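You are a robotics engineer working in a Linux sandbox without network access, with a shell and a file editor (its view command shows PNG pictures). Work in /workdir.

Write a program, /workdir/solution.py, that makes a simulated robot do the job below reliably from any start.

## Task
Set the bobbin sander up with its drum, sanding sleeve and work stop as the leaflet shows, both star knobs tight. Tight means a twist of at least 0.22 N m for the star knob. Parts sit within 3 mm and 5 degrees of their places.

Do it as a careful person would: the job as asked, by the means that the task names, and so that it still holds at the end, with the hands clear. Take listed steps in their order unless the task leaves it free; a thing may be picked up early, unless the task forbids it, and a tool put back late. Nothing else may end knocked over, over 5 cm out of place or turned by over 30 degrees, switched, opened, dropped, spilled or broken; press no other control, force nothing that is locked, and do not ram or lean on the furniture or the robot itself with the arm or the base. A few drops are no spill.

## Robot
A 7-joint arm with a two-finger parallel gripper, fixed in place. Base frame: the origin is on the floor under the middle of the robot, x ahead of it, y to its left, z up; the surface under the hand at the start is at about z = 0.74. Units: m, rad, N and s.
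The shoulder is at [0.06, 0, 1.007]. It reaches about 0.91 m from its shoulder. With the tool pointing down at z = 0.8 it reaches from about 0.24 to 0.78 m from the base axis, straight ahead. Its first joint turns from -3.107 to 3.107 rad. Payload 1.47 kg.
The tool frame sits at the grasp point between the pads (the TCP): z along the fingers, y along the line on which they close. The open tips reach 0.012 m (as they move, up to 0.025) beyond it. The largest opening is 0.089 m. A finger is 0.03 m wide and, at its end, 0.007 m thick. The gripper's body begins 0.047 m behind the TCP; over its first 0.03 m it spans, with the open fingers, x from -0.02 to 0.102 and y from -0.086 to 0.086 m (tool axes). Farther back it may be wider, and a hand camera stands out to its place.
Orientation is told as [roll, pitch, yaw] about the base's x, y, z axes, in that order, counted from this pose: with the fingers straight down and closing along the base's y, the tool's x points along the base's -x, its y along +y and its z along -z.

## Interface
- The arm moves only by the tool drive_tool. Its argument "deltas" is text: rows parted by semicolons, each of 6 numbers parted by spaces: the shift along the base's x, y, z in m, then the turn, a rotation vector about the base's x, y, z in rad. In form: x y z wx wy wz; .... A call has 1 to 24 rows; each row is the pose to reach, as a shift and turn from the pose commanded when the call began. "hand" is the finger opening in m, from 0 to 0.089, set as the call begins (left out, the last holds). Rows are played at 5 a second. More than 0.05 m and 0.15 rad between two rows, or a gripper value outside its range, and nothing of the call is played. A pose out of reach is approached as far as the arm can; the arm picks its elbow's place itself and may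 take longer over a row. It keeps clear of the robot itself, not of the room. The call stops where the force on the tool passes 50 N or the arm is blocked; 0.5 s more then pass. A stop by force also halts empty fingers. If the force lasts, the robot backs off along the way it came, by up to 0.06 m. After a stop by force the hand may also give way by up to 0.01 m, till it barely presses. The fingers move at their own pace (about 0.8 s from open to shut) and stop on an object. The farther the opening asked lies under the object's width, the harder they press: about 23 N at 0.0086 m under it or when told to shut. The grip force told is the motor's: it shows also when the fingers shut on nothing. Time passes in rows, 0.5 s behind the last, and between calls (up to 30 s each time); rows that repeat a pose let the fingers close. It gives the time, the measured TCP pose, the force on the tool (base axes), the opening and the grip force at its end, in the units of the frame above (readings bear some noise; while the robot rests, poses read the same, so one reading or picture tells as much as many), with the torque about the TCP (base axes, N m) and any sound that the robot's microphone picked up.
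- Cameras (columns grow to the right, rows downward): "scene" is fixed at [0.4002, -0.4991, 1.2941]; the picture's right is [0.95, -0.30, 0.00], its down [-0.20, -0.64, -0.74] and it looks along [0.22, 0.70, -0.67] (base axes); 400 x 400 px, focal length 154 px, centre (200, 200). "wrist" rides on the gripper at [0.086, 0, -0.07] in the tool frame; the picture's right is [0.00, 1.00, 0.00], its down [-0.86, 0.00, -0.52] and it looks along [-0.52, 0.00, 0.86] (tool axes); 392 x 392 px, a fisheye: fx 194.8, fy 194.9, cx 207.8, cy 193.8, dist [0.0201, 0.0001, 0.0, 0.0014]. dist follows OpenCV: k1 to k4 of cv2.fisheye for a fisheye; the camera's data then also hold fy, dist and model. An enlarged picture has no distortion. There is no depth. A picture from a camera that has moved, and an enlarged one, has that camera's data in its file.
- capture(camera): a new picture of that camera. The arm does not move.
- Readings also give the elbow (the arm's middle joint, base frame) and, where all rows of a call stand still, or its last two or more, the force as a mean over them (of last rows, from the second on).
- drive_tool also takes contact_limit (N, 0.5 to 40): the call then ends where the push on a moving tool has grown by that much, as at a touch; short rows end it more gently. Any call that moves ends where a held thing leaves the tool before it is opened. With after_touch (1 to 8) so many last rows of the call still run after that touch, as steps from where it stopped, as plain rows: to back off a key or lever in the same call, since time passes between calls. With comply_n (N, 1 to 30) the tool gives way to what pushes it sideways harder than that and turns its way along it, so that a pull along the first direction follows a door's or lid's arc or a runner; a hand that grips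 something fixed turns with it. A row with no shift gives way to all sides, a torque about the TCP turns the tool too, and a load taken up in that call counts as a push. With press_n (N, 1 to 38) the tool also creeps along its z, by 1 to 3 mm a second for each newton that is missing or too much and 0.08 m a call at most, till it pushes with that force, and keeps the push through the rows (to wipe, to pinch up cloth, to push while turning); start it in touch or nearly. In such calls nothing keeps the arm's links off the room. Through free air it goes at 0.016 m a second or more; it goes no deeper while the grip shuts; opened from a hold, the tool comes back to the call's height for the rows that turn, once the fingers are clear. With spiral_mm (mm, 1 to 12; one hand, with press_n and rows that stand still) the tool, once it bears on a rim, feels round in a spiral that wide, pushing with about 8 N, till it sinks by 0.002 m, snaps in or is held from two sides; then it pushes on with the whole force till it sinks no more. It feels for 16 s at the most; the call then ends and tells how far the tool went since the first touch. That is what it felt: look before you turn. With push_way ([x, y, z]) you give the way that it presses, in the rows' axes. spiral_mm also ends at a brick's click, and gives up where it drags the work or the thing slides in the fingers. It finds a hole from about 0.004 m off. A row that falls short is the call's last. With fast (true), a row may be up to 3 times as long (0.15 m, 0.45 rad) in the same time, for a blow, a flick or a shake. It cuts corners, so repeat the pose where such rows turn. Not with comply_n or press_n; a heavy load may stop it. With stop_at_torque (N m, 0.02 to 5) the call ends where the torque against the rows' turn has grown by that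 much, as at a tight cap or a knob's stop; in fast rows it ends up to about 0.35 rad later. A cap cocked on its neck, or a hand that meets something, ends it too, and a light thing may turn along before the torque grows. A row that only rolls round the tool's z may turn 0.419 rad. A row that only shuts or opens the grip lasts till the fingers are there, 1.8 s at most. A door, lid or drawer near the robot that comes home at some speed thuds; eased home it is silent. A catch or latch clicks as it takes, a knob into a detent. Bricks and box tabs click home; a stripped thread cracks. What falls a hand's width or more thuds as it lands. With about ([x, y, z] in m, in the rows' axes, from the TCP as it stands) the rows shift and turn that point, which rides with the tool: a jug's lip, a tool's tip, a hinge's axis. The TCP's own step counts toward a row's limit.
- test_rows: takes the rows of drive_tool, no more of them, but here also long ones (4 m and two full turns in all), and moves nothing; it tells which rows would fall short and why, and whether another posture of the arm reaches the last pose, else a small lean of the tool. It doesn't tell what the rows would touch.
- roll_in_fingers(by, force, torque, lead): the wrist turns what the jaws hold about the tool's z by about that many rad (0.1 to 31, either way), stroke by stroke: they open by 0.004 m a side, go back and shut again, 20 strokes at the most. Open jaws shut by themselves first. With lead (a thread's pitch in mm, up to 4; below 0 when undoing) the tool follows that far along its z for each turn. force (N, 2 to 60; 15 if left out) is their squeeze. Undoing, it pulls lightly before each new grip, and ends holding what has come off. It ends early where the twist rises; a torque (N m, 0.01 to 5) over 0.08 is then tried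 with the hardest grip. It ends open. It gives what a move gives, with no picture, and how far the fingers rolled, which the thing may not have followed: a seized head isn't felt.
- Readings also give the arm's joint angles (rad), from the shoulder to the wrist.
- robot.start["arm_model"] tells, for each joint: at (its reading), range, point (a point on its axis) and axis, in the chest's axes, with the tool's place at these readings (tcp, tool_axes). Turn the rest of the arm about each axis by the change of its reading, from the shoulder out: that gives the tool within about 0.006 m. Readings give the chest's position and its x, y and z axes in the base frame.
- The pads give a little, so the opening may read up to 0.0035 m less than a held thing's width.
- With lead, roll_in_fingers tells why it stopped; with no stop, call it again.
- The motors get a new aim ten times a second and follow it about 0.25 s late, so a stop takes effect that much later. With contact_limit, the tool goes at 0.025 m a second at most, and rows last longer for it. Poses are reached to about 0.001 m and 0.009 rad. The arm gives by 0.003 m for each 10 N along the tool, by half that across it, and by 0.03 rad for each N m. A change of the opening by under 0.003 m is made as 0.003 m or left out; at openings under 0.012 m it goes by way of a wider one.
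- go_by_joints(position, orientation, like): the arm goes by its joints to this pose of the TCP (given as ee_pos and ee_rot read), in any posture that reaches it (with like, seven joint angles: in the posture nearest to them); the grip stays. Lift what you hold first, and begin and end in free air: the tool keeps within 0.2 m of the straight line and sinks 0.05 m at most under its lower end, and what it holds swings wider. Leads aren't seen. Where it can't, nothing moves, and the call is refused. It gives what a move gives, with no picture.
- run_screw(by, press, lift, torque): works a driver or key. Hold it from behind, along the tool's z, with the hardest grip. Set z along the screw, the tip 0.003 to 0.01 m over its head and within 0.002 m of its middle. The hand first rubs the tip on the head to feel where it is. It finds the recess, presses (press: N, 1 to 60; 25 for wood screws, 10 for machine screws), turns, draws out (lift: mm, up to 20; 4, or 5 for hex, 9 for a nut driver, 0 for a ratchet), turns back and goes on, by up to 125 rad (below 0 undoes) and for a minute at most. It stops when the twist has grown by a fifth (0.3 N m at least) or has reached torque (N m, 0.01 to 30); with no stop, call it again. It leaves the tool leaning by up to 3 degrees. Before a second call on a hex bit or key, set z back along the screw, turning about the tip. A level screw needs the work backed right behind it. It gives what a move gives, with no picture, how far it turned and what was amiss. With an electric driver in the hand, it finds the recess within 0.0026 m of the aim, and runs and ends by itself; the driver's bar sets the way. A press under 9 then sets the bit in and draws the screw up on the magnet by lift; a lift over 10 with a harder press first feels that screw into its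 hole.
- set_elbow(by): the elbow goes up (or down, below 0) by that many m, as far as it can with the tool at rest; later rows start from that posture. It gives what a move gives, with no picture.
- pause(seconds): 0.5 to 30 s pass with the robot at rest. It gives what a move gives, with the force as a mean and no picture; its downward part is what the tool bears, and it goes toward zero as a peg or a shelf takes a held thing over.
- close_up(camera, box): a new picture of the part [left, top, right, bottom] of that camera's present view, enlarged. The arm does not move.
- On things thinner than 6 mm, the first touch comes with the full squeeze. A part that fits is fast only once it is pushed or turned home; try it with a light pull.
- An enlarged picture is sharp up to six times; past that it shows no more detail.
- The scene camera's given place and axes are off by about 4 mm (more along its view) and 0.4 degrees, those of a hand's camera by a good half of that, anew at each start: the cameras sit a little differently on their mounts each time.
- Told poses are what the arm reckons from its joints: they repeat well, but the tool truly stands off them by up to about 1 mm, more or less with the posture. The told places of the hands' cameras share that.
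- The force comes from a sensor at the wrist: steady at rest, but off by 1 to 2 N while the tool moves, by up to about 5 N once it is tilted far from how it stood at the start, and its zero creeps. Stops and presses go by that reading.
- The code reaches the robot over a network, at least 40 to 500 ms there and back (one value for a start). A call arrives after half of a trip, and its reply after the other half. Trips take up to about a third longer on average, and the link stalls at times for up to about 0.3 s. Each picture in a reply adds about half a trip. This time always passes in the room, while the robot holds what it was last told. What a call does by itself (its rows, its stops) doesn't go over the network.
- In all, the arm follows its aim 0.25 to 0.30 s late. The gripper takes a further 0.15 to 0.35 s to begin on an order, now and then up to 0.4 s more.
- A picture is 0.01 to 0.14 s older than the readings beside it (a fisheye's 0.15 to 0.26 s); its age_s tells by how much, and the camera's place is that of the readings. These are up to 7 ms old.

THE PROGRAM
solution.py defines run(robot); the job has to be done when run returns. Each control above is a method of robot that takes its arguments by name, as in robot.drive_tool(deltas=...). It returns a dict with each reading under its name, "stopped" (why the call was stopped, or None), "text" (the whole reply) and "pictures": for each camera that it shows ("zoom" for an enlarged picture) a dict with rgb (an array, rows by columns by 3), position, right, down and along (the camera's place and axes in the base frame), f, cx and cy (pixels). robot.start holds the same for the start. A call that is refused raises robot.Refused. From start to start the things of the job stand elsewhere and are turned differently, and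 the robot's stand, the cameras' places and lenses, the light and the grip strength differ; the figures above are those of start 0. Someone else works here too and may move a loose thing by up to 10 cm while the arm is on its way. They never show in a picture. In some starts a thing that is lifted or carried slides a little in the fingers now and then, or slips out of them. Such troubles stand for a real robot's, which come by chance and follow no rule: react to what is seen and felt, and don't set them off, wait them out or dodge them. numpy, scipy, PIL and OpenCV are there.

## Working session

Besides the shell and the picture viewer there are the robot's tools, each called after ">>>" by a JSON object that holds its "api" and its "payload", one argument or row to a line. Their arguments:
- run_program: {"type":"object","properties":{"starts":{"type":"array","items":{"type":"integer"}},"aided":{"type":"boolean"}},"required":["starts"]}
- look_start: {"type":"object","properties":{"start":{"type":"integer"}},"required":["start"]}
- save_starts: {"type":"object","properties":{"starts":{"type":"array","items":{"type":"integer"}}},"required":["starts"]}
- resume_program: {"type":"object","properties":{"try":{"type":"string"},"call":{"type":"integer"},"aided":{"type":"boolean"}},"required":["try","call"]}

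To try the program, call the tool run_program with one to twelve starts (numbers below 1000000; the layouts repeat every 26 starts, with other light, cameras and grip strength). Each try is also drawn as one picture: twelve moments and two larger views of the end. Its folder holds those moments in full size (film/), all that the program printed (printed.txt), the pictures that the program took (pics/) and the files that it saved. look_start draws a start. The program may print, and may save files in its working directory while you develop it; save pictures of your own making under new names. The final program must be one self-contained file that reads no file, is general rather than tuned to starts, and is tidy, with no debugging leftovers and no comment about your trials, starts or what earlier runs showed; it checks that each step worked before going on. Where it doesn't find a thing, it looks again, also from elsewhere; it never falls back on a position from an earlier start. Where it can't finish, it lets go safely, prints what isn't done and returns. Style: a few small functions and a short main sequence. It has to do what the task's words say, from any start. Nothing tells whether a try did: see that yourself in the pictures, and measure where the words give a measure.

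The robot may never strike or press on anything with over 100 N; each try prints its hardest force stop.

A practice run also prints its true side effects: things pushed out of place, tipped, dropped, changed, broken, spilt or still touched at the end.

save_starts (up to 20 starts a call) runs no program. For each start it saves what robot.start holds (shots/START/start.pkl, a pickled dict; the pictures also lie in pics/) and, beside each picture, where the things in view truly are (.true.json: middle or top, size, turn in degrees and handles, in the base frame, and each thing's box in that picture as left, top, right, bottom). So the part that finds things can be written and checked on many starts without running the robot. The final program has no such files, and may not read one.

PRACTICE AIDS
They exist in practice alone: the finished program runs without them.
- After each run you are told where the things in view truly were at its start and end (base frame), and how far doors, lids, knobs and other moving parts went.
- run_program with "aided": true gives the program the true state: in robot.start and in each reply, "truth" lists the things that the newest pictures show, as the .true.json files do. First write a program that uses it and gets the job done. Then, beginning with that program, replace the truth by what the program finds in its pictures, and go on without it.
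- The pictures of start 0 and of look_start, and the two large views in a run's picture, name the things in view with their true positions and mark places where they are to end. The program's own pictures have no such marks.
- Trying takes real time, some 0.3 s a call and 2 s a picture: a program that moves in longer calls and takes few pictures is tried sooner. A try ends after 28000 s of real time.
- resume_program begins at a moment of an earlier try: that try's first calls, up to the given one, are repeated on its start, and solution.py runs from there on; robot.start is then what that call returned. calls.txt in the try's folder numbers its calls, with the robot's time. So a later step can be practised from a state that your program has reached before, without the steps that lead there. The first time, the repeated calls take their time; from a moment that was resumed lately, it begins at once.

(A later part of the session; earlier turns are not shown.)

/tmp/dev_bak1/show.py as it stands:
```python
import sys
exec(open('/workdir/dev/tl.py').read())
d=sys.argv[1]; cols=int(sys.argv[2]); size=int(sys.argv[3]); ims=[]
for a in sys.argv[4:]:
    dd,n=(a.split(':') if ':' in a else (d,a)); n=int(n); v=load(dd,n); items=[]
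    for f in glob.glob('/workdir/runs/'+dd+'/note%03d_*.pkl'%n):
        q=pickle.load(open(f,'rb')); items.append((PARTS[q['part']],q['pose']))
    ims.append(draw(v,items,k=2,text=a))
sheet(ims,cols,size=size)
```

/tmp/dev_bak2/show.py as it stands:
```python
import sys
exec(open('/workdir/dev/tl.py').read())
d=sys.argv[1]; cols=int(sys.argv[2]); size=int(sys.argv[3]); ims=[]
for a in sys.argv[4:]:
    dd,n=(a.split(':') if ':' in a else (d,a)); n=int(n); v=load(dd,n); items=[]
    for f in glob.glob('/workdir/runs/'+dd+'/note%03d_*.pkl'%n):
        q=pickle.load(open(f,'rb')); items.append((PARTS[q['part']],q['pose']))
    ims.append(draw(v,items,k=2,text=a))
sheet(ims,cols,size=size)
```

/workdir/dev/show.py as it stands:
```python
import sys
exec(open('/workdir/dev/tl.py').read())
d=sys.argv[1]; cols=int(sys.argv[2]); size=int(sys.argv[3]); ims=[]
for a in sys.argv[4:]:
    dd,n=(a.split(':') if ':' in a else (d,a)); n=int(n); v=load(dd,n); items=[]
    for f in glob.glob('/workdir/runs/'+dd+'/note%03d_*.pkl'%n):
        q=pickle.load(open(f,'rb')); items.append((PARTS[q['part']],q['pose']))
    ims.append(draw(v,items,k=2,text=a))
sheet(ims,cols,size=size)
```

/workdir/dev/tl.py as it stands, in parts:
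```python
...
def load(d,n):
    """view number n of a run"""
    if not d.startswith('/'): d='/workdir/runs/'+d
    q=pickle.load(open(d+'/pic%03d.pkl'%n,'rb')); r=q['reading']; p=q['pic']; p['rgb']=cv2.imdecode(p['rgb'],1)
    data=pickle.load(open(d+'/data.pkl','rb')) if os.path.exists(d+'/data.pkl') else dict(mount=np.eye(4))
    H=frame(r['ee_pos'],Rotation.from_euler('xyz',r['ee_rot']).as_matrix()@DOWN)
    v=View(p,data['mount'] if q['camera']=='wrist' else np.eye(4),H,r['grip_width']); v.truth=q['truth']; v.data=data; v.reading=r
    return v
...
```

View /workdir/start0/pics/000_scene.png

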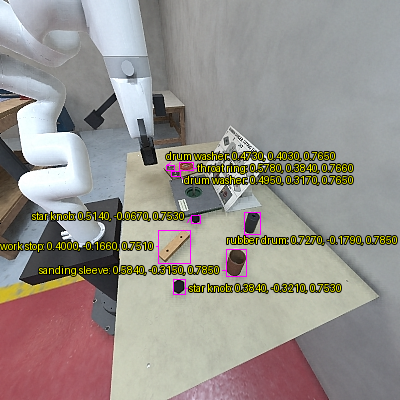

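```bash
cd /workdir; dev/lg 020_start14 "STEP lower washer" 45 | cut -c1-220; python3 dev/show.py 020_start14 4 420 60 61 65 66
```

```text
STEP lower washer
    hold washer 0.0 [ 0.4825  0.4987  0.7804 -0.3242  0.7     0.    ] (0.068,) 0.364
  #38 drive {'hand': 0.089, 'n': 12} t=60.9 p=[0.4836, 0.2307, 0.8785] r=[-0.005, 0.707, -2.964] F=[-0.1, 0.1, 0.4] w=0.0887 g=0.0 
  #39 pause {'seconds': 0.5} t=61.9 p=[0.4836, 0.2302, 0.8784] r=[-0.005, 0.705, -2.965] F=[0.0, 0.0, 0.4] w=0.0887 g=0.0
  #40 pause {'seconds': 0.5} t=63.0 p=[0.4836, 0.2302, 0.8784] r=[-0.005, 0.705, -2.965] F=[-0.1, -0.1, 0.3] w=0.0887 g=0.0
    spot throat ring [0.5538 0.3142 0.7647] 1.0 0.92 0.95 True
    spot star knob [ 0.4602 -0.0364  0.7535] 1.0 0.66 0.47 False
    spot washer [0.4884 0.2303 0.7658] 1.0 0.82 0.8 True
    close washer @42 [0.4882 0.2298 0.765 ] q=0.88 tilt=[ 0. -0.] | true [0.488, 0.231, 0.765] tilt 0 yaw -62.0 err=[ 0.2 -1.2  0. ]
    hold washer 0.0 [ 0.4834  0.4968  0.7841 -0.6714  0.7    -0.    ] (0.068,) 0.341
  #43 drive {'hand': 0.089, 'n': 12} t=67.5 p=[0.4559, 0.2158, 1.0999] r=[0.004, 0.696, -2.646] F=[-0.1, 0.3, 0.3] w=0.0887 g=0.0 
  #44 go_by {} t=68.9 p=[0.4293, 0.2003, 1.1001] r=[0.002, 0.351, -2.644] F=[-0.3, 0.0, 0.1] w=0.0887 g=0.1 
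  #45 drive {'hand': 0.089, 'n': 11} t=71.9 p=[0.4847, 0.2307, 0.878] r=[0.002, 0.698, 2.974] F=[-0.6, 0.5, 0.4] w=0.0887 g=0.1 
  #46 drive {'hand': 0.068, 'n': 6} t=74.3 p=[0.4847, 0.2307, 0.8779] r=[0.002, 0.698, 2.974] F=[-0.8, 0.4, 0.3] w=0.068 g=0.2
  #47 drive {'cl': 4, 'n': 4} t=78.6 p=[0.4847, 0.2305, 0.7843] r=[0.0, 0.698, 2.964] F=[-0.8, 0.2, 0.4] w=0.068 g=0.1 
  #48 pause {'seconds': 0.5} t=79.7 p=[0.4845, 0.2303, 0.7843] r=[0.002, 0.698, 2.965] F=[-0.8, 0.2, 0.5] w=0.068 g=0.1
  #49 pause {'seconds': 0.5} t=80.8 p=[0.4845, 0.2303, 0.7843] r=[0.002, 0.698, 2.965] F=[-0.6, 0.2, 0.4] w=0.068 g=0.1
    between washer @51 [0.4879 0.2301 0.765 ] q=0.82 tilt=[ 0.8 -0.6] | true [0.488, 0.231, 0.765] tilt 0 yaw -62.0 err=[-0.1 -0.9  0. ]
  #52 drive {'cl': 4, 'n': 1} t=83.0 p=[0.485, 0.231, 0.784] r=[-0.009, 0.702, 2.958] F=[-0.5, 0.7, 0.3] w=0.068 g=0.1 
  #53 drive {'hand': 0.043, 'n': 6} t=85.6 p=[0.485, 0.2309, 0.784] r=[-0.011, 0.702, 2.958] F=[-0.4, 0.2, 0.5] w=0.0527 g=25.6
  #54 drive {'n': 3} t=86.8 p=[0.4844, 0.2308, 0.7984] r=[-0.011, 0.702, 2.958] F=[-0.4, 0.5, -0.8] w=0.0527 g=25.5 
  #55 drive {'cl': 10, 'n': 20} t=102.1 p=[0.5447, 0.0231, 0.8975] r=[0.003, 0.695, 3.129] F=[-1.3, 0.9, -2.4] w=0.0517 g=23.8 
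  #56 drive {'cl': 10, 'n': 3} t=105.2 p=[0.5999, 0.0105, 0.8934] r=[0.002, 0.7, -3.136] F=[-2.9, 0.9, -5.4] w=0.0517 g=23.5 
  #57 pause {'seconds': 0.5} t=106.2 p=[0.6, 0.0104, 0.8941] r=[0.002, 0.702, -3.135] F=[-2.7, 0.9, -5.2] w=0.0517 g=23.6
  #58 pause {'seconds': 0.5} t=107.3 p=[0.6001, 0.0104, 0.8944] r=[0.002, 0.702, -3.135] F=[-2.8, 0.9, -5.1] w=0.0517 g=22.7
  #59 pause {'seconds': 0.5} t=108.3 p=[0.6001, 0.0104, 0.8944] r=[0.002, 0.702, -3.135] F=[-2.7, 1.1, -4.8] w=0.0517 g=22.0
    held washer @61 [0.6086 0.0096 0.8809] q=0.84 tilt=[ 0.1 -0.1] off=[ 5.2 -0.8  5.5] rot=[ 0.2  0.2 -0. ] | true [0.607, 0.011, 0.878] tilt 3 yaw -45.0 err=[ 1.6 -1.4  2.9]
    line_up 7.05 0.008 [-2.4806 -0.0336 -4.2432]
  #62 drive {'cl': 4, 'n': 1} t=109.9 p=[0.5969, 0.0114, 0.8917] r=[0.004, 0.705, -3.141] F=[0.1, 0.6, -0.3] w=0.0517 g=23.2 stopped in row 1: CONTACT
  #63 pause {'seconds': 0.5} t=111.0 p=[0.5965, 0.0103, 0.8921] r=[0.004, 0.705, -3.141] F=[-0.6, 0.3, -0.8] w=0.0517 g=22.6
  #64 pause {'seconds': 0.5} t=112.0 p=[0.5965, 0.0104, 0.8921] r=[0.004, 0.705, -3.141] F=[-0.5, 0.3, -0.7] w=0.0517 g=23.5
    held washer @66 [0.6007 0.01   0.8714] q=0.79 tilt=[-15.4   1.1] off=[-4.4  0.4 -7.2] rot=[ -1.1 -15.5   0.2] | true [0.601, 0.011, 0.871] tilt 13 yaw -46.0 err=[-0.3 -1.   0.4]
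    line_up 3.89 0.272 [ 0.4816 -0.6089  0.0179]
  #67 drive {'cl': 4, 'n': 3} t=114.5 p=[0.6058, 0.0101, 0.8973] r=[-0.014, 0.436, 3.129] F=[-0.1, 1.2, -0.8] w=0.0517 g=23.2 
  #68 pause {'seconds': 0.5} t=115.6 p=[0.6062, 0.0099, 0.8972] r=[-0.014, 0.438, 3.13] F=[-0.1, 0.9, -1.0] w=0.0517 g=23.1
  #69 pause {'seconds': 0.5} t=116.6 p=[0.6062, 0.0099, 0.8973] r=[-0.014, 0.438, 3.13] F=[-0.1, 0.9, -0.9] w=0.0517 g=22.8
    held washer @71 [0.6044 0.0099 0.8753] q=0.81 tilt=[-0.5  1.1] off=[-0.3  0.  -0.9] rot=[-1.  -0.3  0. ] | true [0.606, 0.01, 0.876] tilt 2 yaw -46.0 err=[-1.6 -0.1 -0.7]
    line_up 0.32 0.022 [ 0.5298 -0.4347 -0.0219]
  #72 drive {'cl': 4, 'n': 1} t=118.0 p=[0.6066, 0.0091, 0.8988] r=[-0.037, 0.427, 3.119] F=[-0.2, 0.5, -1.1] w=0.0517 g=23.6 
  #73 pause {'seconds': 0.5} t=119.0 p=[0.6068, 0.009, 0.8988] r=[-0.037, 0.427, 3.119] F=[-0.1, 0.4, -0.8] w=0.0517 g=22.9
    held washer @75 [0.605  0.0093 0.8767] q=0.82 tilt=[0.1 0.3] off=[ 0.2 -0.2 -0.2] rot=[-0.4  0.  -0. ] | true [0.606, 0.01, 0.877] tilt 3 yaw -46.0 err=[-1.  -0.7 -0.3]
    line_up 0.63 0.006 [ 0.427  -0.4217 -0.0131]
  #76 drive {'cl': 4, 'n': 11} t=121.5 p=[0.6064, 0.0088, 0.8724] r=[-0.037, 0.427, 3.119] F=[0.0, 0.4, -1.0] w=0.0517 g=22.9 stopped in row 4: CONTACT
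    left 79.7 try 0 [ 0.   0.4 -1. ]
  #77 drive {'cl': 4, 'n': 8} t=124.7 p=[0.606, 0.009, 0.8179] r=[-0.046, 0.433, 3.115] F=[-1.9, 0.7, 0.2] w=0.0517 g=23.3 stopped in row 7: CONTACT
    left 25.2 try 0 [-1.9  0.7  0.2]
```

View /tmp/a.png

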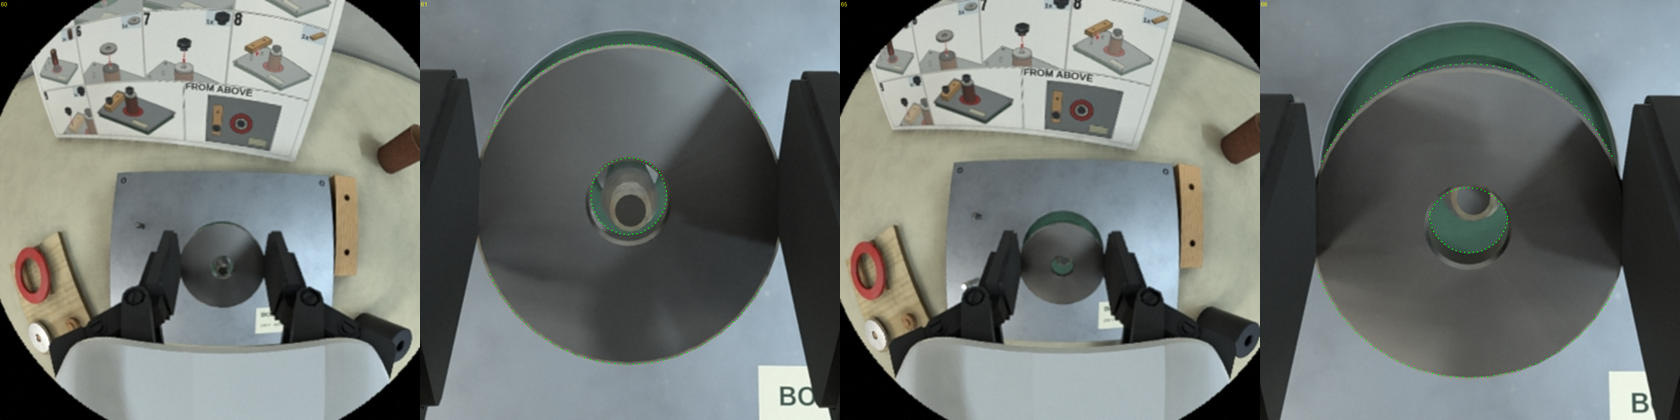

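```bash
cd /workdir; dev/lg 020_start9 "STEP rubber drum" 40 | cut -c1-220; python3 - <<'E'
import pickle,glob
last=None
for f in sorted(glob.glob('runs/020_start9/pic*.pkl')):
    q=pickle.load(open(f,'rb'))
    for t in q['truth'] or []:
        if t['name']=='rubber drum':
            k=(tuple(t['centre']),t['tilt'])
            if k!=last: print(f[-7:-4],k,q['reading']['t'])
            last=k
E
grep -m1 '^S ' runs/020_start9/log.txt; ls runs/020_start9 | grep -v pkl
```

```text
STEP rubber drum
    hold rubber drum 0.0 [ 0.3679 -0.2992  0.8239 -0.0498 -0.0001 -0.    ] (0.07,) 0.35
  #123 drive {'hand': 0.089, 'n': 19} t=245.7 p=[0.4119, -0.1087, 0.8736] r=[-0.003, 0.004, 2.796] F=[0.3, -0.7, 0.0] w=0.0889 g=0.0 
  #124 pause {'seconds': 0.5} t=247.0 p=[0.412, -0.1087, 0.8733] r=[-0.003, 0.004, 2.796] F=[0.2, -0.9, 0.2] w=0.0889 g=0.1
  #125 pause {'seconds': 0.5} t=248.2 p=[0.412, -0.1087, 0.8733] r=[-0.003, 0.004, 2.796] F=[0.3, -1.0, 0.1] w=0.0889 g=0.0
    spot work stop [ 0.5427 -0.0892  0.7508] 1.0 0.76 0.92 True
    spot rubber drum [ 0.409  -0.0272  0.7639] 0.0 0.83 0.89 True
    spot washer [ 0.468  -0.0148  0.7732] 1.0 0.52 0.33 False
    hold rubber drum 2.1 [ 0.3582 -0.1966  0.7684 -1.3218 -0.6708  0.    ] (0.07,) 0.296
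  #127 drive {'hand': 0.089, 'n': 17} t=254.0 p=[0.4111, -0.0703, 0.8787] r=[0.002, -0.668, 1.618] F=[0.0, -0.7, 0.1] w=0.0889 g=0.1 
  #128 pause {'seconds': 0.5} t=255.3 p=[0.4112, -0.0702, 0.8787] r=[0.002, -0.668, 1.62] F=[0.0, -0.8, 0.0] w=0.0889 g=0.1
    spot work stop [ 0.5432 -0.0887  0.7509] 1.0 0.71 0.94 True
    spot star knob [ 0.4062 -0.0645  0.7535] 1.0 0.63 0.34 False
  #130 drive {'hand': 0.089, 'n': 20} t=260.9 p=[0.4891, -0.164, 1.0598] r=[-0.002, 0.441, 2.77] F=[-0.1, -0.6, 0.3] w=0.0889 g=0.1 
  #131 drive {'hand': 0.089, 'n': 1} t=261.8 p=[0.4897, -0.1655, 1.0597] r=[0.003, 0.454, 2.779] F=[0.4, -0.7, 0.1] w=0.0889 g=0.0 
  #132 pause {'seconds': 0.5} t=263.1 p=[0.4897, -0.1655, 1.0597] r=[0.003, 0.454, 2.779] F=[0.2, -0.8, 0.2] w=0.0889 g=0.1
    spot work stop [ 0.5425 -0.0906  0.751 ] 1.0 0.79 0.92 True
    spot sanding sleeve [ 0.6806 -0.0988  0.7848] 1.0 0.9 0.98 True
    spot rubber drum [ 0.4089 -0.0277  0.764 ] 0.0 0.75 0.83 True
    spot star knob [ 0.5812 -0.1714  0.7535] 1.0 0.98 1.0 True
    spot washer [ 1.008  -0.3079  0.7438] 1.0 0.6 0.41 False
    hold rubber drum 2.1 [ 0.3576 -0.1982  0.7685 -1.3341 -0.6708  0.    ] (0.07,) 0.298
  #134 drive {'hand': 0.089, 'n': 20} t=271.5 p=[0.4105, -0.0706, 0.8879] r=[-0.004, -0.67, 1.611] F=[-0.2, -0.5, 0.1] w=0.0889 g=0.0 
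  #135 drive {'hand': 0.089, 'n': 1} t=272.5 p=[0.4098, -0.0699, 0.8781] r=[-0.002, -0.67, 1.613] F=[-0.2, -1.0, 0.4] w=0.0889 g=0.0 
  #136 pause {'seconds': 0.5} t=273.7 p=[0.41, -0.0701, 0.8785] r=[-0.004, -0.668, 1.613] F=[0.0, -0.8, 0.5] w=0.0889 g=0.0
  #137 pause {'seconds': 0.5} t=275.0 p=[0.41, -0.0701, 0.8784] r=[-0.004, -0.668, 1.613] F=[-0.1, -0.9, 0.4] w=0.0889 g=0.0
    spot work stop [ 0.523  -0.0844  0.7509] 1.0 0.67 0.63 True
    spot star knob [ 0.4053 -0.0651  0.7535] 1.0 0.63 0.36 False
  #139 drive {'hand': 0.089, 'n': 20} t=280.6 p=[0.4898, -0.1647, 1.0588] r=[0.003, 0.447, 2.77] F=[0.1, -0.8, 0.0] w=0.0889 g=0.0 
  #140 drive {'hand': 0.089, 'n': 1} t=281.7 p=[0.4899, -0.165, 1.0607] r=[0.003, 0.448, 2.777] F=[0.3, -0.8, 0.2] w=0.0889 g=0.1 
  #141 pause {'seconds': 0.5} t=282.9 p=[0.4898, -0.1651, 1.0606] r=[0.003, 0.447, 2.777] F=[0.3, -0.8, 0.3] w=0.0889 g=0.2
    spot work stop [ 0.5424 -0.0907  0.751 ] 1.0 0.79 0.91 True
    spot sanding sleeve [ 0.6803 -0.099   0.7848] 1.0 0.89 0.95 True
    spot rubber drum [ 0.4086 -0.0278  0.764 ] 0.0 0.78 0.88 True
    spot star knob [ 0.581  -0.1715  0.7535] 1.0 0.98 1.0 True
    spot washer [ 1.0071 -0.2996  0.7437] 1.0 0.58 0.4 False
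    hold rubber drum 2.1 [ 0.3571 -0.1988  0.7685 -1.3389 -0.6708  0.    ] (0.07,) 0.299
  #143 drive {'hand': 0.089, 'n': 20} t=291.4 p=[0.4099, -0.0707, 0.8886] r=[0.004, -0.667, 1.593] F=[0.1, -0.8, 0.0] w=0.0889 g=0.0 
  #144 drive {'hand': 0.089, 'n': 1} t=292.4 p=[0.4093, -0.0705, 0.878] r=[-0.009, -0.676, 1.611] F=[-0.1, -0.8, 0.4] w=0.0889 g=0.1 
  #145 pause {'seconds': 0.5} t=293.8 p=[0.4095, -0.0705, 0.8783] r=[-0.009, -0.674, 1.613] F=[-0.2, -0.8, 0.2] w=0.0889 g=0.1
  #146 pause {'seconds': 0.5} t=295.0 p=[0.4094, -0.0705, 0.8782] r=[-0.009, -0.674, 1.613] F=[-0.1, -0.5, 0.1] w=0.0889 g=0.0
004 ((0.412, -0.108, 0.785), 0) 6.1
126 ((0.41, -0.027, 0.764), 90) 248.2
S [0.554  0.1099 0.7647] 0.17820999173493318 mount [-3.0048 -1.6465  3.1058] board [0.4548 0.3605]
calls.txt
film
film.png
log.txt
pics
printed.txt
solution.py
```

```bash
cd /workdir; dev/lg 020_start9 "STEP throat ring" 60 | tail -32 | cut -c1-220; python3 - <<'E'
import pickle,glob
for f in sorted(glob.glob('runs/020_start9/pic*.pkl'))[:60]:
    q=pickle.load(open(f,'rb'))
    for t in q['truth'] or []:
        if t['name']=='rubber drum': print(f[-7:-4],t['centre'],t['tilt'],q['reading']['t'],end=' | ')
E
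python3 dev/show.py 020_start9 3 500 126 129 133
```

```text
  #103 drive {'cl': 4, 'n': 2} t=197.7 p=[0.5724, 0.0771, 0.7957] r=[-0.007, 0.792, -2.453] F=[0.0, -0.2, -0.1] w=0.0164 g=24.4 
    left 0.1 try 0 [ 0.  -0.2 -0.1]
  #104 pause {'seconds': 0.5} t=199.0 p=[0.5725, 0.0771, 0.7959] r=[-0.005, 0.791, -2.452] F=[0.0, -0.4, -0.1] w=0.0164 g=24.7
    lowered throat ring @105 [0.5531 0.1096 0.7676] q=0.00 tilt=[0.2 0.1] | true [0.555, 0.11, 0.768] tilt 1 yaw -82.0 err=[-1.9 -0.4 -0.4]
  #106 drive {'hand': 0.0254, 'n': 6} t=201.7 p=[0.5725, 0.0771, 0.7959] r=[-0.005, 0.791, -2.452] F=[0.2, 0.0, 0.3] w=0.0252 g=0.1
  #107 drive {'n': 4} t=203.3 p=[0.5723, 0.0771, 0.9071] r=[-0.005, 0.791, -2.452] F=[0.1, -0.3, -0.2] w=0.0252 g=0.1 
  #108 drive {'hand': 0.089, 'n': 15} t=207.9 p=[0.5057, 0.0675, 1.099] r=[-0.004, 0.701, -2.993] F=[-0.1, -0.6, 0.1] w=0.0886 g=0.0 
  #109 go_by {} t=212.8 p=[0.4749, 0.0632, 1.1002] r=[0.002, 0.347, -2.99] F=[0.0, -0.7, 0.4] w=0.0886 g=0.0 
  #110 drive {'hand': 0.089, 'n': 9} t=215.3 p=[0.554, 0.1097, 0.9296] r=[-0.006, 0.002, -2.923] F=[0.4, -0.7, 0.3] w=0.0886 g=0.0 
  #111 pause {'seconds': 0.5} t=216.6 p=[0.554, 0.1098, 0.9296] r=[-0.006, 0.002, -2.923] F=[0.4, -0.8, 0.0] w=0.0886 g=0.0
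    check throat ring @113 [0.5541 0.1097 0.7619] q=0.87 tilt=[0. 0.] off=[-0.2  0.2  1. ] rot=[-0.  0.  0.] | true [0.555, 0.11, 0.762] tilt 0 yaw -82.0 err=[-0.9 -0.3 -0.1]
    colour 0.94
    tilted [0.0007 0.0003 0.0062] [-2.2215  0.2042] 0.803290843963623
  #114 drive {'hand': 0.089, 'n': 18} t=222.1 p=[0.5958, 0.0993, 0.9231] r=[0.001, 0.803, -1.663] F=[0.1, -0.6, 0.3] w=0.0886 g=0.1 
  #115 drive {'hand': 0, 'n': 6} t=225.2 p=[0.5958, 0.0991, 0.9232] r=[0.0, 0.803, -1.663] F=[0.1, -0.6, 0.4] w=0.0 g=16.2
  #116 drive {'cl': 8, 'n': 14} t=231.4 p=[0.5917, 0.1003, 0.7934] r=[0.007, 0.798, -1.658] F=[0.4, -0.3, 5.4] w=0.0 g=21.9 
  #117 drive {'n': 4} t=233.1 p=[0.5942, 0.0991, 0.89] r=[-0.003, 0.796, -1.667] F=[-0.3, -0.3, 0.2] w=0.0 g=16.3 
  #118 drive {'n': 1} t=234.2 p=[0.5948, 0.0993, 0.8978] r=[-0.005, 0.801, -1.67] F=[-0.1, -0.4, 0.2] w=0.0 g=15.4 
  #119 drive {'hand': 0.089, 'n': 18} t=238.5 p=[0.5538, 0.1099, 0.9296] r=[0.003, -0.002, -2.923] F=[0.2, -0.8, 0.0] w=0.0889 g=0.0 
  #120 pause {'seconds': 0.5} t=239.8 p=[0.5537, 0.1098, 0.9297] r=[0.003, -0.002, -2.921] F=[0.2, -0.9, 0.1] w=0.0889 g=0.0
    check throat ring @122 [0.5541 0.1098 0.7621] q=0.88 tilt=[0. 0.] off=[-0.2  0.1  1.2] rot=[-0.  0. -0.] | true [0.555, 0.11, 0.762] tilt 0 yaw -82.0 err=[-0.9 -0.2  0.1]
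    colour 0.93
    tilted [0.0009 0.0003 0.0057] [-4.3581 -2.4491] 0.7860579490661621
STEP rubber drum
    hold rubber drum 0.0 [ 0.3679 -0.2992  0.8239 -0.0498 -0.0001 -0.    ] (0.07,) 0.35
  #123 drive {'hand': 0.089, 'n': 19} t=245.7 p=[0.4119, -0.1087, 0.8736] r=[-0.003, 0.004, 2.796] F=[0.3, -0.7, 0.0] w=0.0889 g=0.0 
  #124 pause {'seconds': 0.5} t=247.0 p=[0.412, -0.1087, 0.8733] r=[-0.003, 0.004, 2.796] F=[0.2, -0.9, 0.2] w=0.0889 g=0.1
  #125 pause {'seconds': 0.5} t=248.2 p=[0.412, -0.1087, 0.8733] r=[-0.003, 0.004, 2.796] F=[0.3, -1.0, 0.1] w=0.0889 g=0.0
    spot work stop [ 0.5427 -0.0892  0.7508] 1.0 0.76 0.92 True
    spot rubber drum [ 0.409  -0.0272  0.7639] 0.0 0.83 0.89 True
    spot washer [ 0.468  -0.0148  0.7732] 1.0 0.52 0.33 False
    hold rubber drum 2.1 [ 0.3582 -0.1966  0.7684 -1.3218 -0.6708  0.    ] (0.07,) 0.296
004 [0.412, -0.108, 0.785] 0 6.1 | 008 [0.412, -0.108, 0.785] 0 11.6 | 012 [0.412, -0.108, 0.785] 0 17.2 | 015 [0.412, -0.108, 0.785] 0 21.4 | 019 [0.412, -0.108, 0.785] 0 28.2 | 023 [0.412, -0.108, 0.785] 0 35.0 | 027 [0.412, -0.108, 0.785] 0 40.4 | 031 [0.412, -0.108, 0.785] 0 46.4 | 035 [0.412, -0.108, 0.785] 0 51.6 | 039 [0.412, -0.108, 0.785] 0 56.8 | 043 [0.412, -0.108, 0.785] 0 73.8 | 044 [0.412, -0.108, 0.785] 0 73.8 | 049 [0.412, -0.108, 0.785] 0 86.0 | 050 [0.412, -0.108, 0.785] 0 86.0 | 058 [0.412, -0.108, 0.785] 0 113.6 | 059 [0.412, -0.108, 0.785] 0 113.6 | 062 [0.412, -0.108, 0.785] 0 116.8 | 063 [0.412, -0.108, 0.785] 0 116.8 | 066 [0.412, -0.108, 0.785] 0 120.0 | 067 [0.412, -0.108, 0.785] 0 120.0 | 070 [0.412, -0.108, 0.785] 0 127.3 | 077 [0.412, -0.108, 0.785] 0 140.4 | 078 [0.412, -0.108, 0.785] 0 140.4 | 081 [0.412, -0.108, 0.785] 0 147.6 | 082 [0.412, -0.108, 0.785] 0 147.6 | 087 [0.412, -0.108, 0.785] 0 160.0 |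 088 [0.412, -0.108, 0.785] 0 160.0 | 096 [0.412, -0.108, 0.785] 0 187.1 | 097 [0.412, -0.108, 0.785] 0 187.1 | 101 [0.412, -0.108, 0.785] 0 195.4 | 102 [0.412, -0.108, 0.785] 0 195.4 | 105 [0.412, -0.108, 0.785] 0 199.0 | 112 [0.412, -0.108, 0.785] 0 216.6 | 113 [0.412, -0.108, 0.785] 0 216.6 | 121 [0.412, -0.108, 0.785] 0 239.8 | 122 [0.412, -0.108, 0.785] 0 239.8 | 126 [0.41, -0.027, 0.764] 90 248.2 | 129 [0.41, -0.027, 0.764] 90 255.3 | 133 [0.41, -0.027, 0.764] 90 263.1 | 138 [0.41, -0.027, 0.764] 90 275.0 | 142 [0.41, -0.027, 0.764] 90 282.9 | 147 [0.41, -0.027, 0.764] 90 295.0 | 151 [0.41, -0.027, 0.764] 90 302.9 | 156 [0.41, -0.027, 0.764] 90 314.9 | 160 [0.41, -0.027, 0.764] 90 322.8 | 164 [0.41, -0.027, 0.764] 90 333.7 | 168 [0.41, -0.027, 0.764] 90 341.7 | 173 [0.41, -0.027, 0.764] 90 353.9 | 177 [0.41, -0.027, 0.764] 90 361.8 | 182 [0.41, -0.027, 0.764] 90 374.5 | 184 [0.41, -0.027, 0.764] 90 376.4 | 186 [0.41, -0.027, 0.764] 90 378.0 | 191 [0.41, -0.027, 0.764] 90 387.2 | 192 [0.41, -0.027, 0.764] 90 387.2 | 195 [0.41, -0.027, 0.764] 90 391.8 | 196 [0.41, -0.027, 0.764] 90 391.8 | 200 [0.41, -0.027, 0.764] 90 400.8 | 205 [0.41, -0.027, 0.764] 90 412.9 | 210 [0.41, -0.027, 0.764] 90 421.9 | 215 [0.41, -0.027, 0.764] 90 434.4 | 
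```

View /tmp/a.png

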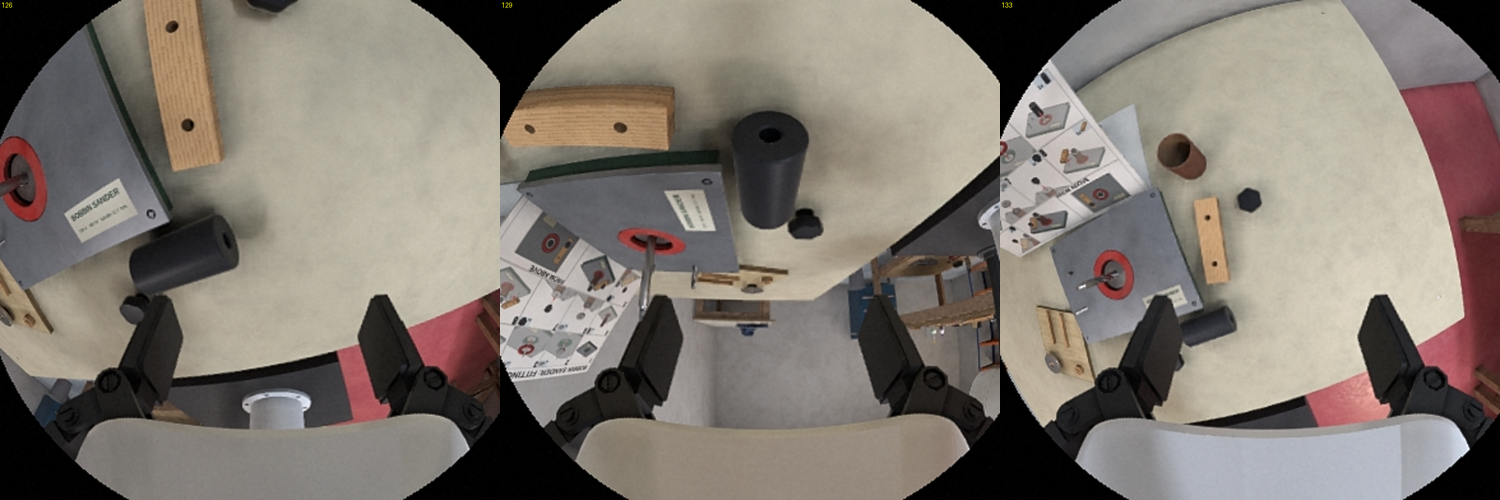

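```bash
cd /workdir; grep -E "STEP|TROUBLE|NOTE|hold |between|close " runs/020_start10/log.txt | sed 's/ | true/ |/' | cut -c1-190 | head -70
```

```text
STEP lower washer
    hold washer 0.0 [0.6083 1.4757 0.7826 0.7932 0.7    0.    ] (0.068,) 0.207
    close washer @39 [0.1161 0.6072 0.765 ] q=0.87 tilt=[0. 0.] | [0.117, 0.607, 0.765] tilt 0 yaw -39.0 err=[-0.9  0.2  0. ]
    hold washer 0.0 [ 0.6066  1.4801  0.7841 -0.2584  0.6999  0.    ] (0.068,) 0.247
    between washer @46 [0.1159 0.6072 0.765 ] q=0.73 tilt=[-0. -0.] | [0.117, 0.607, 0.765] tilt 0 yaw -39.0 err=[-1.1  0.2  0. ]
TROUBLE the washer slipped out of the fingers
    NOTE drum washer [0.148, 0.547, 0.743] tilt 0
    NOTE drum washer [0.148, 0.547, 0.743] tilt 0
    hold washer 3.0 [ 0.6614  1.5925  0.7855 -0.0217  0.6999  0.    ] (0.068,) 0.197
    close washer @73 [0.047  0.6618 0.765 ] q=0.87 tilt=[-0.  0.] | [0.048, 0.662, 0.765] tilt 0 yaw -39.0 err=[-1.  -0.2  0. ]
    hold washer 0.0 [ 0.6587  1.5905  0.7841 -0.0196  0.6999  0.0001] (0.068,) 0.2
    between washer @79 [0.0476 0.6619 0.765 ] q=0.90 tilt=[-0.  0.] | [0.048, 0.662, 0.765] tilt 0 yaw -39.0 err=[-0.4 -0.1  0. ]
STEP throat ring
    hold throat ring 0.0 [ 0.707   1.4031  0.7925 -0.0068  0.7999  0.0001] (0.034,) 0.162
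    close throat ring @101 [0.1425 0.7101 0.766 ] q=0.97 tilt=[-0. -0.] | [0.143, 0.71, 0.766] tilt 0 yaw -39.0 err=[-0.5  0.1  0. ]
    hold throat ring 0.0 [ 0.7069  1.4027  0.7929 -0.0061  0.8002  0.0005] (0.034,) 0.162
    between throat ring @107 [0.1427 0.71   0.766 ] q=0.93 tilt=[-0. -0.] | [0.143, 0.71, 0.766] tilt 0 yaw -39.0 err=[-0.3 -0.   0. ]
STEP rubber drum
    hold rubber drum 0.0 [ 0.3275  0.6511  0.8239  0.047  -0.0001 -0.0001] (0.07,) 0.389
    close rubber drum @147 [0.3212 0.1979 0.785 ] q=0.95 tilt=[-0.1 -0. ] | [0.322, 0.198, 0.785] tilt 0 yaw -121.0 err=[-0.8 -0.1  0. ]
    hold rubber drum 0.0 [0.3277 0.6484 0.8239 0.0497 0.0015 0.0003] (0.07,) 0.39
    between rubber drum @153 [0.3209 0.1976 0.785 ] q=0.89 tilt=[-0.1 -0. ] | [0.322, 0.198, 0.785] tilt 0 yaw -121.0 err=[-1.1 -0.4  0. ]
STEP sanding sleeve
    hold sanding sleeve 0.0 [ 0.706   0.6283  0.8228  0.0698 -0.      0.    ] (0.074,) 0.016
    close sanding sleeve @180 [0.6301 0.4141 0.7848] q=0.94 tilt=[-0.2 -0.2] | [0.631, 0.413, 0.785] tilt 0 yaw -40.0 err=[-0.9  1.1 -0.2]
    hold sanding sleeve 0.0 [ 0.7045  0.6281  0.8228  0.07    0.0051 -0.0007] (0.074,) 0.018
    between sanding sleeve @186 [0.6302 0.414  0.7848] q=0.95 tilt=[-0.2 -0.2] | [0.631, 0.413, 0.785] tilt 0 yaw -40.0 err=[-0.8  1.  -0.2]
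STEP upper washer
    hold washer 3.0 [ 0.5528  1.4125  0.7681  0.5074  0.7    -0.    ] (0.068,) 0.284
    close washer @222 [0.1473 0.5482 0.7478] q=0.50 tilt=[-0.  0.] | [0.148, 0.547, 0.743] tilt 0 yaw -26.0 err=[-0.7  1.2  4.8]
    hold washer 3.0 [ 0.5534  1.4104  0.7729  0.684   0.6999 -0.    ] (0.068,) 0.27
    between washer @231 [0.1475 0.5474 0.7402] q=0.84 tilt=[-4.5 10.1] | [0.148, 0.547, 0.743] tilt 0 yaw -26.0 err=[-0.5  0.4 -2.8]
TROUBLE the washer does not lie between the fingers as expected
    NOTE drum washer [0.148, 0.547, 0.743] tilt 0
    NOTE drum washer [0.148, 0.547, 0.743] tilt 0
    hold washer 3.0 [ 0.5558  1.4166  0.7719 -2.1147  0.7    -0.    ] (0.068,) 0.064
    close washer @253 [0.1465 0.5476 0.743 ] q=0.68 tilt=[0. 0.] | [0.148, 0.547, 0.743] tilt 0 yaw -26.0 err=[-1.5  0.6  0. ]
    hold washer 3.0 [ 0.5533  1.4106  0.7681  1.0328  0.7    -0.0001] (0.068,) 0.229
    between washer @261 [0.1479 0.5478 0.743 ] q=0.93 tilt=[-0.  0.] | [0.148, 0.547, 0.743] tilt 0 yaw -26.0 err=[-0.1  0.8  0. ]
STEP spindle's star knob
    hold star knob 0.0 [ 0.4666  0.5351  0.7759  0.1146  0.     -0.    ] (0.056,) 0.258
    close star knob @288 [0.4626 0.2385 0.7536] q=0.89 tilt=[-3.7 -5.6] | [0.463, 0.237, 0.753] tilt 0 yaw 164.0 err=[-0.4  1.5  0.6]
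    hold star knob 0.0 [ 0.4656  0.5323  0.7758  0.2254  0.1143 -0.0277] (0.056,) 0.284
    between star knob @295 [0.4623 0.2382 0.7535] q=0.80 tilt=[-2.  -2.4] | [0.463, 0.237, 0.753] tilt 0 yaw 164.0 err=[-0.7  1.2  0.5]
STEP work stop
    hold work stop 0.0 [ 0.3895  1.0199  0.7727  1.4692  0.7001 -0.    ] (0.058,) 0.316
    close work stop @371 [0.2619 0.3345 0.751 ] q=0.88 tilt=[ 0. -0.] | [0.262, 0.334, 0.751] tilt 0 yaw -127.0 err=[-0.1  0.5  0. ]
    hold work stop 0.0 [ 0.3903  1.0164  0.7727  1.4747  0.7004 -0.    ] (0.058,) 0.315
    between work stop @376 [0.2623 0.3355 0.751 ] q=0.11 tilt=[ 0. -0.] | [0.233, 0.28, 0.751] tilt 0 yaw -131.0 err=[29.3 55.5  0. ]
TROUBLE the work stop does not lie between the fingers as expected
    NOTE work stop [0.233, 0.28, 0.751] tilt 0
    NOTE work stop [0.233, 0.28, 0.751] tilt 0
    hold work stop 0.0 [ 0.3907  1.0402  0.7726 -1.6873  0.6999  0.    ] (0.058,) 0.282
    hold work stop 0.0 [0.3293 1.0083 0.7727 1.42   0.7    0.0001] (0.058,) 0.378
    close work stop @401 [0.2344 0.281  0.751 ] q=0.91 tilt=[ 0. -0.] | [0.233, 0.28, 0.751] tilt 0 yaw -131.0 err=[1.4 1.  0. ]
    hold work stop 0.0 [ 0.33    1.002   0.7727  1.4245  0.7002 -0.0001] (0.058,) 0.376
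    between work stop @407 [0.2344 0.2805 0.751 ] q=0.90 tilt=[-0.  0.] | [0.233, 0.28, 0.751] tilt 0 yaw -131.0 err=[1.4 0.5 0. ]
TROUBLE the arm stopped on its way: it fell short
    NOTE throat ring [0.385, 0.541, 0.762] tilt 0
    NOTE sanding sleeve [0.385, 0.541, 0.801] tilt 0
    NOTE drum washer [0.385, 0.541, 0.849] tilt 0
    NOTE work stop [0.302, 0.556, 0.822] tilt 0
    NOTE star knob [0.385, 0.541, 0.865] tilt 0
    NOTE throat ring [0.385, 0.541, 0.762] tilt 0
    NOTE sanding sleeve [0.385, 0.541, 0.801] tilt 0
    NOTE drum washer [0.385, 0.541, 0.849] tilt 0
    NOTE work stop [0.302, 0.556, 0.822] tilt 0
    NOTE star knob [0.385, 0.541, 0.865] tilt 0
    hold work stop 0.0 [ 0.444   1.3024  0.7727 -0.2552  0.7     0.    ] (0.058,) 0.401
    close work stop @435 [0.1791 0.4332 0.751 ] q=0.89 tilt=[0. 0.] | [0.18, 0.433, 0.751] tilt 0 yaw 150.0 err=[-0.9  0.2  0. ]
```

```bash
cd /workdir; python3 - <<'E'
import glob,pickle,collections,numpy as np,re
np.set_printoptions(precision=2,suppress=True,linewidth=200)
d=collections.defaultdict(list)
for f in glob.glob('runs/020_*/note*.pkl')+glob.glob('runs/016_*/note*.pkl'):
    q=pickle.load(open(f,'rb'))
    if q['true'] is None: continue
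    e=(q['pose'][:3,3]-q['true']['centre'])*1000
    d[q['tag'],q['part']].append((q['quality'],np.hypot(*e[:2]),e[2],f[5:-4]))
for k in sorted(d):
    if k[0]=='lowered': continue
    v=sorted(d[k]); qs=np.array([x[0] for x in v]); es=np.array([x[1] for x in v]); ez=np.array([x[2] for x in v])
    print(k,len(v),'q',qs[:4],'med %.2f'%np.median(qs),'exy',np.sort(es)[-3:],'ez',np.sort(ez)[[0,1,-2,-1]])
E
grep -h TROUBLE runs/020_*/log.txt runs/016_*/log.txt | sort | uniq -c
```

```text
('between', 'rubber drum') 11 q [0.79 0.85 0.86 0.86] med 0.87 exy [1.16 1.77 3.67] ez [0. 0. 0. 0.]
('between', 'sanding sleeve') 11 q [0.82 0.88 0.88 0.89] med 0.90 exy [1.69 1.95 3.38] ez [-0.2 -0.2 -0.2 -0.2]
('between', 'star knob') 23 q [0.71 0.76 0.76 0.76] med 0.81 exy [1.84 2.27 2.95] ez [0.5  0.5  5.28 6.09]
('between', 'throat ring') 12 q [0.88 0.88 0.89 0.92] med 0.93 exy [1.83 2.02 2.59] ez [0.   0.   0.   5.39]
('between', 'washer') 27 q [0.65 0.71 0.73 0.74] med 0.85 exy [1.48 2.69 3.51] ez [-2.76  0.    0.    0.  ]
('between', 'work stop') 21 q [0.11 0.41 0.59 0.75] med 0.84 exy [ 3.12  3.17 62.77] ez [-0.77 -0.74  0.    0.  ]
('check', 'rubber drum') 27 q [0.17 0.17 0.17 0.18] med 0.20 exy [201.45 201.5  201.5 ] ez [-0.97 -0.71 38.23 38.43]
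('check', 'sanding sleeve') 11 q [0.88 0.9  0.92 0.92] med 0.94 exy [1.14 1.33 3.85] ez [-2.37 -1.73  0.44  2.38]
('check', 'star knob') 47 q [0.13 0.25 0.54 0.55] med 0.77 exy [  3.58 107.65 108.06] ez [-62.39 -53.91   5.49   5.89]
('check', 'throat ring') 20 q [0.74 0.82 0.86 0.86] med 0.87 exy [2.07 2.1  4.38] ez [-2.51 -0.58  1.54  3.81]
('check', 'washer') 31 q [0.13 0.15 0.15 0.17] med 0.65 exy [237.42 296.12 297.2 ] ez [-10.53  -5.17  94.05  98.86]
('check', 'work stop') 31 q [0.04 0.04 0.05 0.05] med 0.06 exy [341.98 342.24 354.2 ] ez [-3.06 -2.93 27.66 27.9 ]
('close', 'rubber drum') 11 q [0.81 0.85 0.87 0.87] med 0.89 exy [1.17 1.23 3.03] ez [0. 0. 0. 0.]
('close', 'sanding sleeve') 11 q [0.77 0.78 0.84 0.94] med 0.96 exy [1.5  1.68 2.86] ez [-0.2 -0.2 -0.2 -0.2]
('close', 'star knob') 34 q [0.4  0.46 0.46 0.47] med 0.55 exy [1.76 1.95 2.54] ez [0.42 0.5  4.34 5.43]
('close', 'throat ring') 12 q [0.94 0.94 0.95 0.95] med 0.96 exy [1.74 1.75 3.01] ez [0.   0.   0.   6.24]
('close', 'washer') 27 q [0.5  0.63 0.68 0.71] med 0.81 exy [1.66 2.75 6.07] ez [0.   0.   0.   4.81]
('close', 'work stop') 22 q [0.81 0.83 0.84 0.84] med 0.88 exy [1.9  2.   3.11] ez [-3.71 -1.25  0.    0.  ]
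('held', 'rubber drum') 20 q [0.63 0.69 0.7  0.71] med 0.82 exy [1.94 3.19 3.54] ez [-0.95 -0.85  4.07  4.07]
('held', 'sanding sleeve') 20 q [0.68 0.74 0.74 0.76] med 0.88 exy [2.93 2.95 3.45] ez [-6.18 -6.07  3.18  3.23]
('held', 'star knob') 43 q [0.8  0.81 0.81 0.85] med 0.94 exy [3.14 3.2  3.31] ez [-0.67 -0.55  5.7   5.82]
('held', 'throat ring') 35 q [0.79 0.8  0.82 0.82] med 0.99 exy [1.78 1.91 2.03] ez [-0.97 -0.7   1.92  2.76]
('held', 'washer') 49 q [0.67 0.76 0.77 0.77] med 0.84 exy [2.11 2.23 2.5 ] ez [-1.75 -1.73  3.95  4.48]
('held', 'work stop') 22 q [0.88 0.88 0.9  0.9 ] med 0.93 exy [2.13 2.19 2.55] ez [-1.8  -1.65  4.73  4.74]
      2 TROUBLE the arm stopped on its way: it fell short
      5 TROUBLE the fingers did not close on the work stop
      1 TROUBLE the fingers touched something beside the work stop
      1 TROUBLE the lower washer does not go on
      1 TROUBLE the lower washer is not on its seat
      9 TROUBLE the rubber drum is not seen clearly
      1 TROUBLE the spindle's star knob is not on its seat
      1 TROUBLE the stud's star knob needs another hold
      1 TROUBLE the washer does not lie between the fingers as expected
      2 TROUBLE the washer slipped out of the fingers
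      5 TROUBLE the work stop does not lie between the fingers as expected
```

```bash
cd /workdir; python3 - <<'E'
import glob,pickle,collections,numpy as np,re
np.set_printoptions(precision=1,suppress=True,linewidth=200)
for r in sorted(glob.glob('runs/020_*')+glob.glob('runs/016_*')):
    d=collections.defaultdict(list)
    for f in glob.glob(r+'/note*.pkl'):
        q=pickle.load(open(f,'rb'))
        if q['true'] is None: continue
        e=(q['pose'][:3,3]-q['true']['centre'])*1000
        if np.abs(e).max()<8: d[q['tag']].append(e)
    S=[l for l in open(r+'/log.txt') if l.startswith('S ')][0]
    print(r[5:],*[(k,np.median(d[k],0)) for k in('close','held','check')],S[:70].strip())
E
for r in runs/020_*; do grep -B4 "TROUBLE.*\(fell short\|not on its seat\|another hold\)" $r/log.txt | sed 's/ T=\[[^]]*\]//' | cut -c1-330 | sed "s|^|${r:14} |"; done
```

```text
016_start2 ('close', array([-0.4, -0.1,  0. ])) ('held', array([-0.3, -0.3, -0.1])) ('check', array([-0.2, -0.2, -0.7])) S [0.6047 0.0099 0.7647] -0.0031201740029868116 mount [ 0.837  -2.2669
016_start3 ('close', array([-0.5,  0.4,  0. ])) ('held', array([-0.7,  0.4, -0.2])) ('check', array([-0.4,  0.8, -0.9])) S [0.6047 0.0109 0.7645] 0.05833629793715413 mount [ 0.8778 -1.8549  4
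016_start5 ('close', array([-0.4,  0.6,  0. ])) ('held', array([-1.2,  0.8, -0.7])) ('check', array([-0.7,  0.6, -1. ])) S [0.6047 0.0608 0.7645] 0.27585582666562747 mount [ 1.7038 -0.0978 -2
016_start6 ('close', array([0.4, 0.3, 0.5])) ('held', array([-0.3,  0.6,  1. ])) ('check', array([0.4, 0.7, 0.4])) S [0.4916 0.4357 0.7657] 45.002786675424076 mount [-1.4896  1.053  -6.
020_start10 ('close', array([-0.8,  0.6,  0. ])) ('held', array([-0.4,  0.9,  0.5])) ('check', array([-0.7,  0.8,  0.1])) S [0.3847 0.5421 0.7654] 44.92773354041491 mount [ 1.9387  0.8436 -2.4
020_start12 ('close', array([ 1.4, -1.9,  0. ])) ('held', array([ 0.7, -1.3,  4.1])) ('check', array([ 1.6, -2.1,  3.8])) S [0.6075 0.0585 0.7704] -0.11425821911305778 mount [ 1.0155  3.0563 -
020_start13 ('close', array([-0.2, -1. ,  0. ])) ('held', array([ 0.2, -0.7, -0.1])) ('check', array([-0.1, -0.6, -0.1])) S [0.5553 0.1096 0.765 ] 0.04659038242419292 mount [-0.2786  1.5015  0
020_start14 ('close', array([-0.9,  1.1,  0. ])) ('held', array([-1. , -0.2, -0.2])) ('check', array([-0.9, -0.3, -0.6])) S [0.604  0.01   0.7646] -0.101959654346119 mount [-0.1754  0.6723 -0.
020_start15 ('close', array([ 0.9, -0.1,  0. ])) ('held', array([1. , 0.1, 0.5])) ('check', array([1.1, 0.3, 0.3])) S [0.4571 0.5418 0.7655] 44.94260605216511 mount [ 0.844   2.5305 -4.2
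020_start7 ('close', array([-0.9, -0.4,  0. ])) ('held', array([-0.8, -0.3,  1.3])) ('check', array([ 0. , -0.2,  1.4])) S [0.5551 0.1104 0.7664] -0.04046228383606676 mount [ 1.4663  0.0346 -
020_start8 ('close', array([-0.3, -0.9,  0. ])) ('held', array([-0.3, -0.8,  0.2])) ('check', array([ 0.1, -0.5, -0. ])) S [ 0.6052 -0.0402  0.7652] -0.08629101299255297 mount [ 0.6535 -0.248
020_start9 ('close', array([-1.1, -0.5,  0. ])) ('held', array([-1.3,  0.3, -0.8])) ('check', array([-0.9, -0.3, -0.1])) S [0.554  0.1099 0.7647] 0.17820999173493318 mount [-3.0048 -1.6465  3
10   #409 drive {'hand': 0.027, 'n': 6} t=912.6 p=[0.2381, 0.277, 0.7727] r=[-0.002, 0.698, -0.714] F=[0.3, -0.2, 0.3] w=0.038 g=27.7 J=[2.9, -0.8, -2.3, 2.1, -3.0, -0.7, 1.1] mean force: [-0.04, 0.03, 0.22]
10   #410 drive {'n': 3} t=913.9 p=[0.2378, 0.2773, 0.7866] r=[-0.002, 0.698, -0.714] F=[-0.3, -0.1, -0.9] w=0.038 g=28.2 J=[2.9, -0.8, -2.3, 2.1, -3.0, -0.7, 1.1] 
10   #411 drive {'contact_limit': 10, 'n': 20} t=924.1 p=[0.2862, 0.4754, 0.8101] r=[-0.005, 0.698, -1.878] F=[-0.2, -0.1, -0.8] w=0.038 g=27.8 J=[3.0, -0.8, -2.0, 2.3, -2.1, 0.3, 1.4] 
10   #412 drive {'contact_limit': 10, 'n': 10} t=929.1 p=[0.3, 0.5518, 0.8441] r=[-0.002, 0.707, -2.183] F=[0.1, -0.2, -0.9] w=0.038 g=28.2 J=[3.1, -1.6, -1.6, 2.2, -2.2, 1.3, 1.2] out of reach, approached as far as the arm can: row 7 (row 7: joint 1 at its end (1 is at the shoulder); short by 0.014 m and 0.052 rad)
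10 TROUBLE the arm stopped on its way: it fell short
10 --
10     between star knob @476 [0.7589 0.4618 0.7535] q=0.96 tilt=[ 0. -0.] | true [0.76, 0.461, 0.753] tilt 0 yaw -45.0 err=[-1.1  0.8  0.5]
10   #477 drive {'contact_limit': 4, 'n': 1} t=1054.0 p=[0.7541, 0.4603, 0.7801] r=[0.002, 0.702, -2.89] F=[0.0, -0.1, 0.0] w=0.0556 g=0.2 J=[0.8, 1.3, -0.4, 0.9, -0.0, 0.4, 0.6] 
10   #478 drive {'hand': 0.024, 'n': 6} t=1056.5 p=[0.7543, 0.4606, 0.7802] r=[0.002, 0.702, -2.887] F=[-0.1, -0.2, 0.0] w=0.0352 g=27.8 J=[0.8, 1.3, -0.3, 0.9, -0.0, 0.4, 0.5] mean force: [-0.06, -0.2, 0.0]
10   #479 drive {'n': 3} t=1057.9 p=[0.7544, 0.4607, 0.7944] r=[0.002, 0.702, -2.887] F=[0.0, -0.2, -0.6] w=0.0352 g=27.6 J=[0.8, 1.2, -0.3, 0.9, -0.0, 0.4, 0.5] 
10 TROUBLE the stud's star knob needs another hold
```

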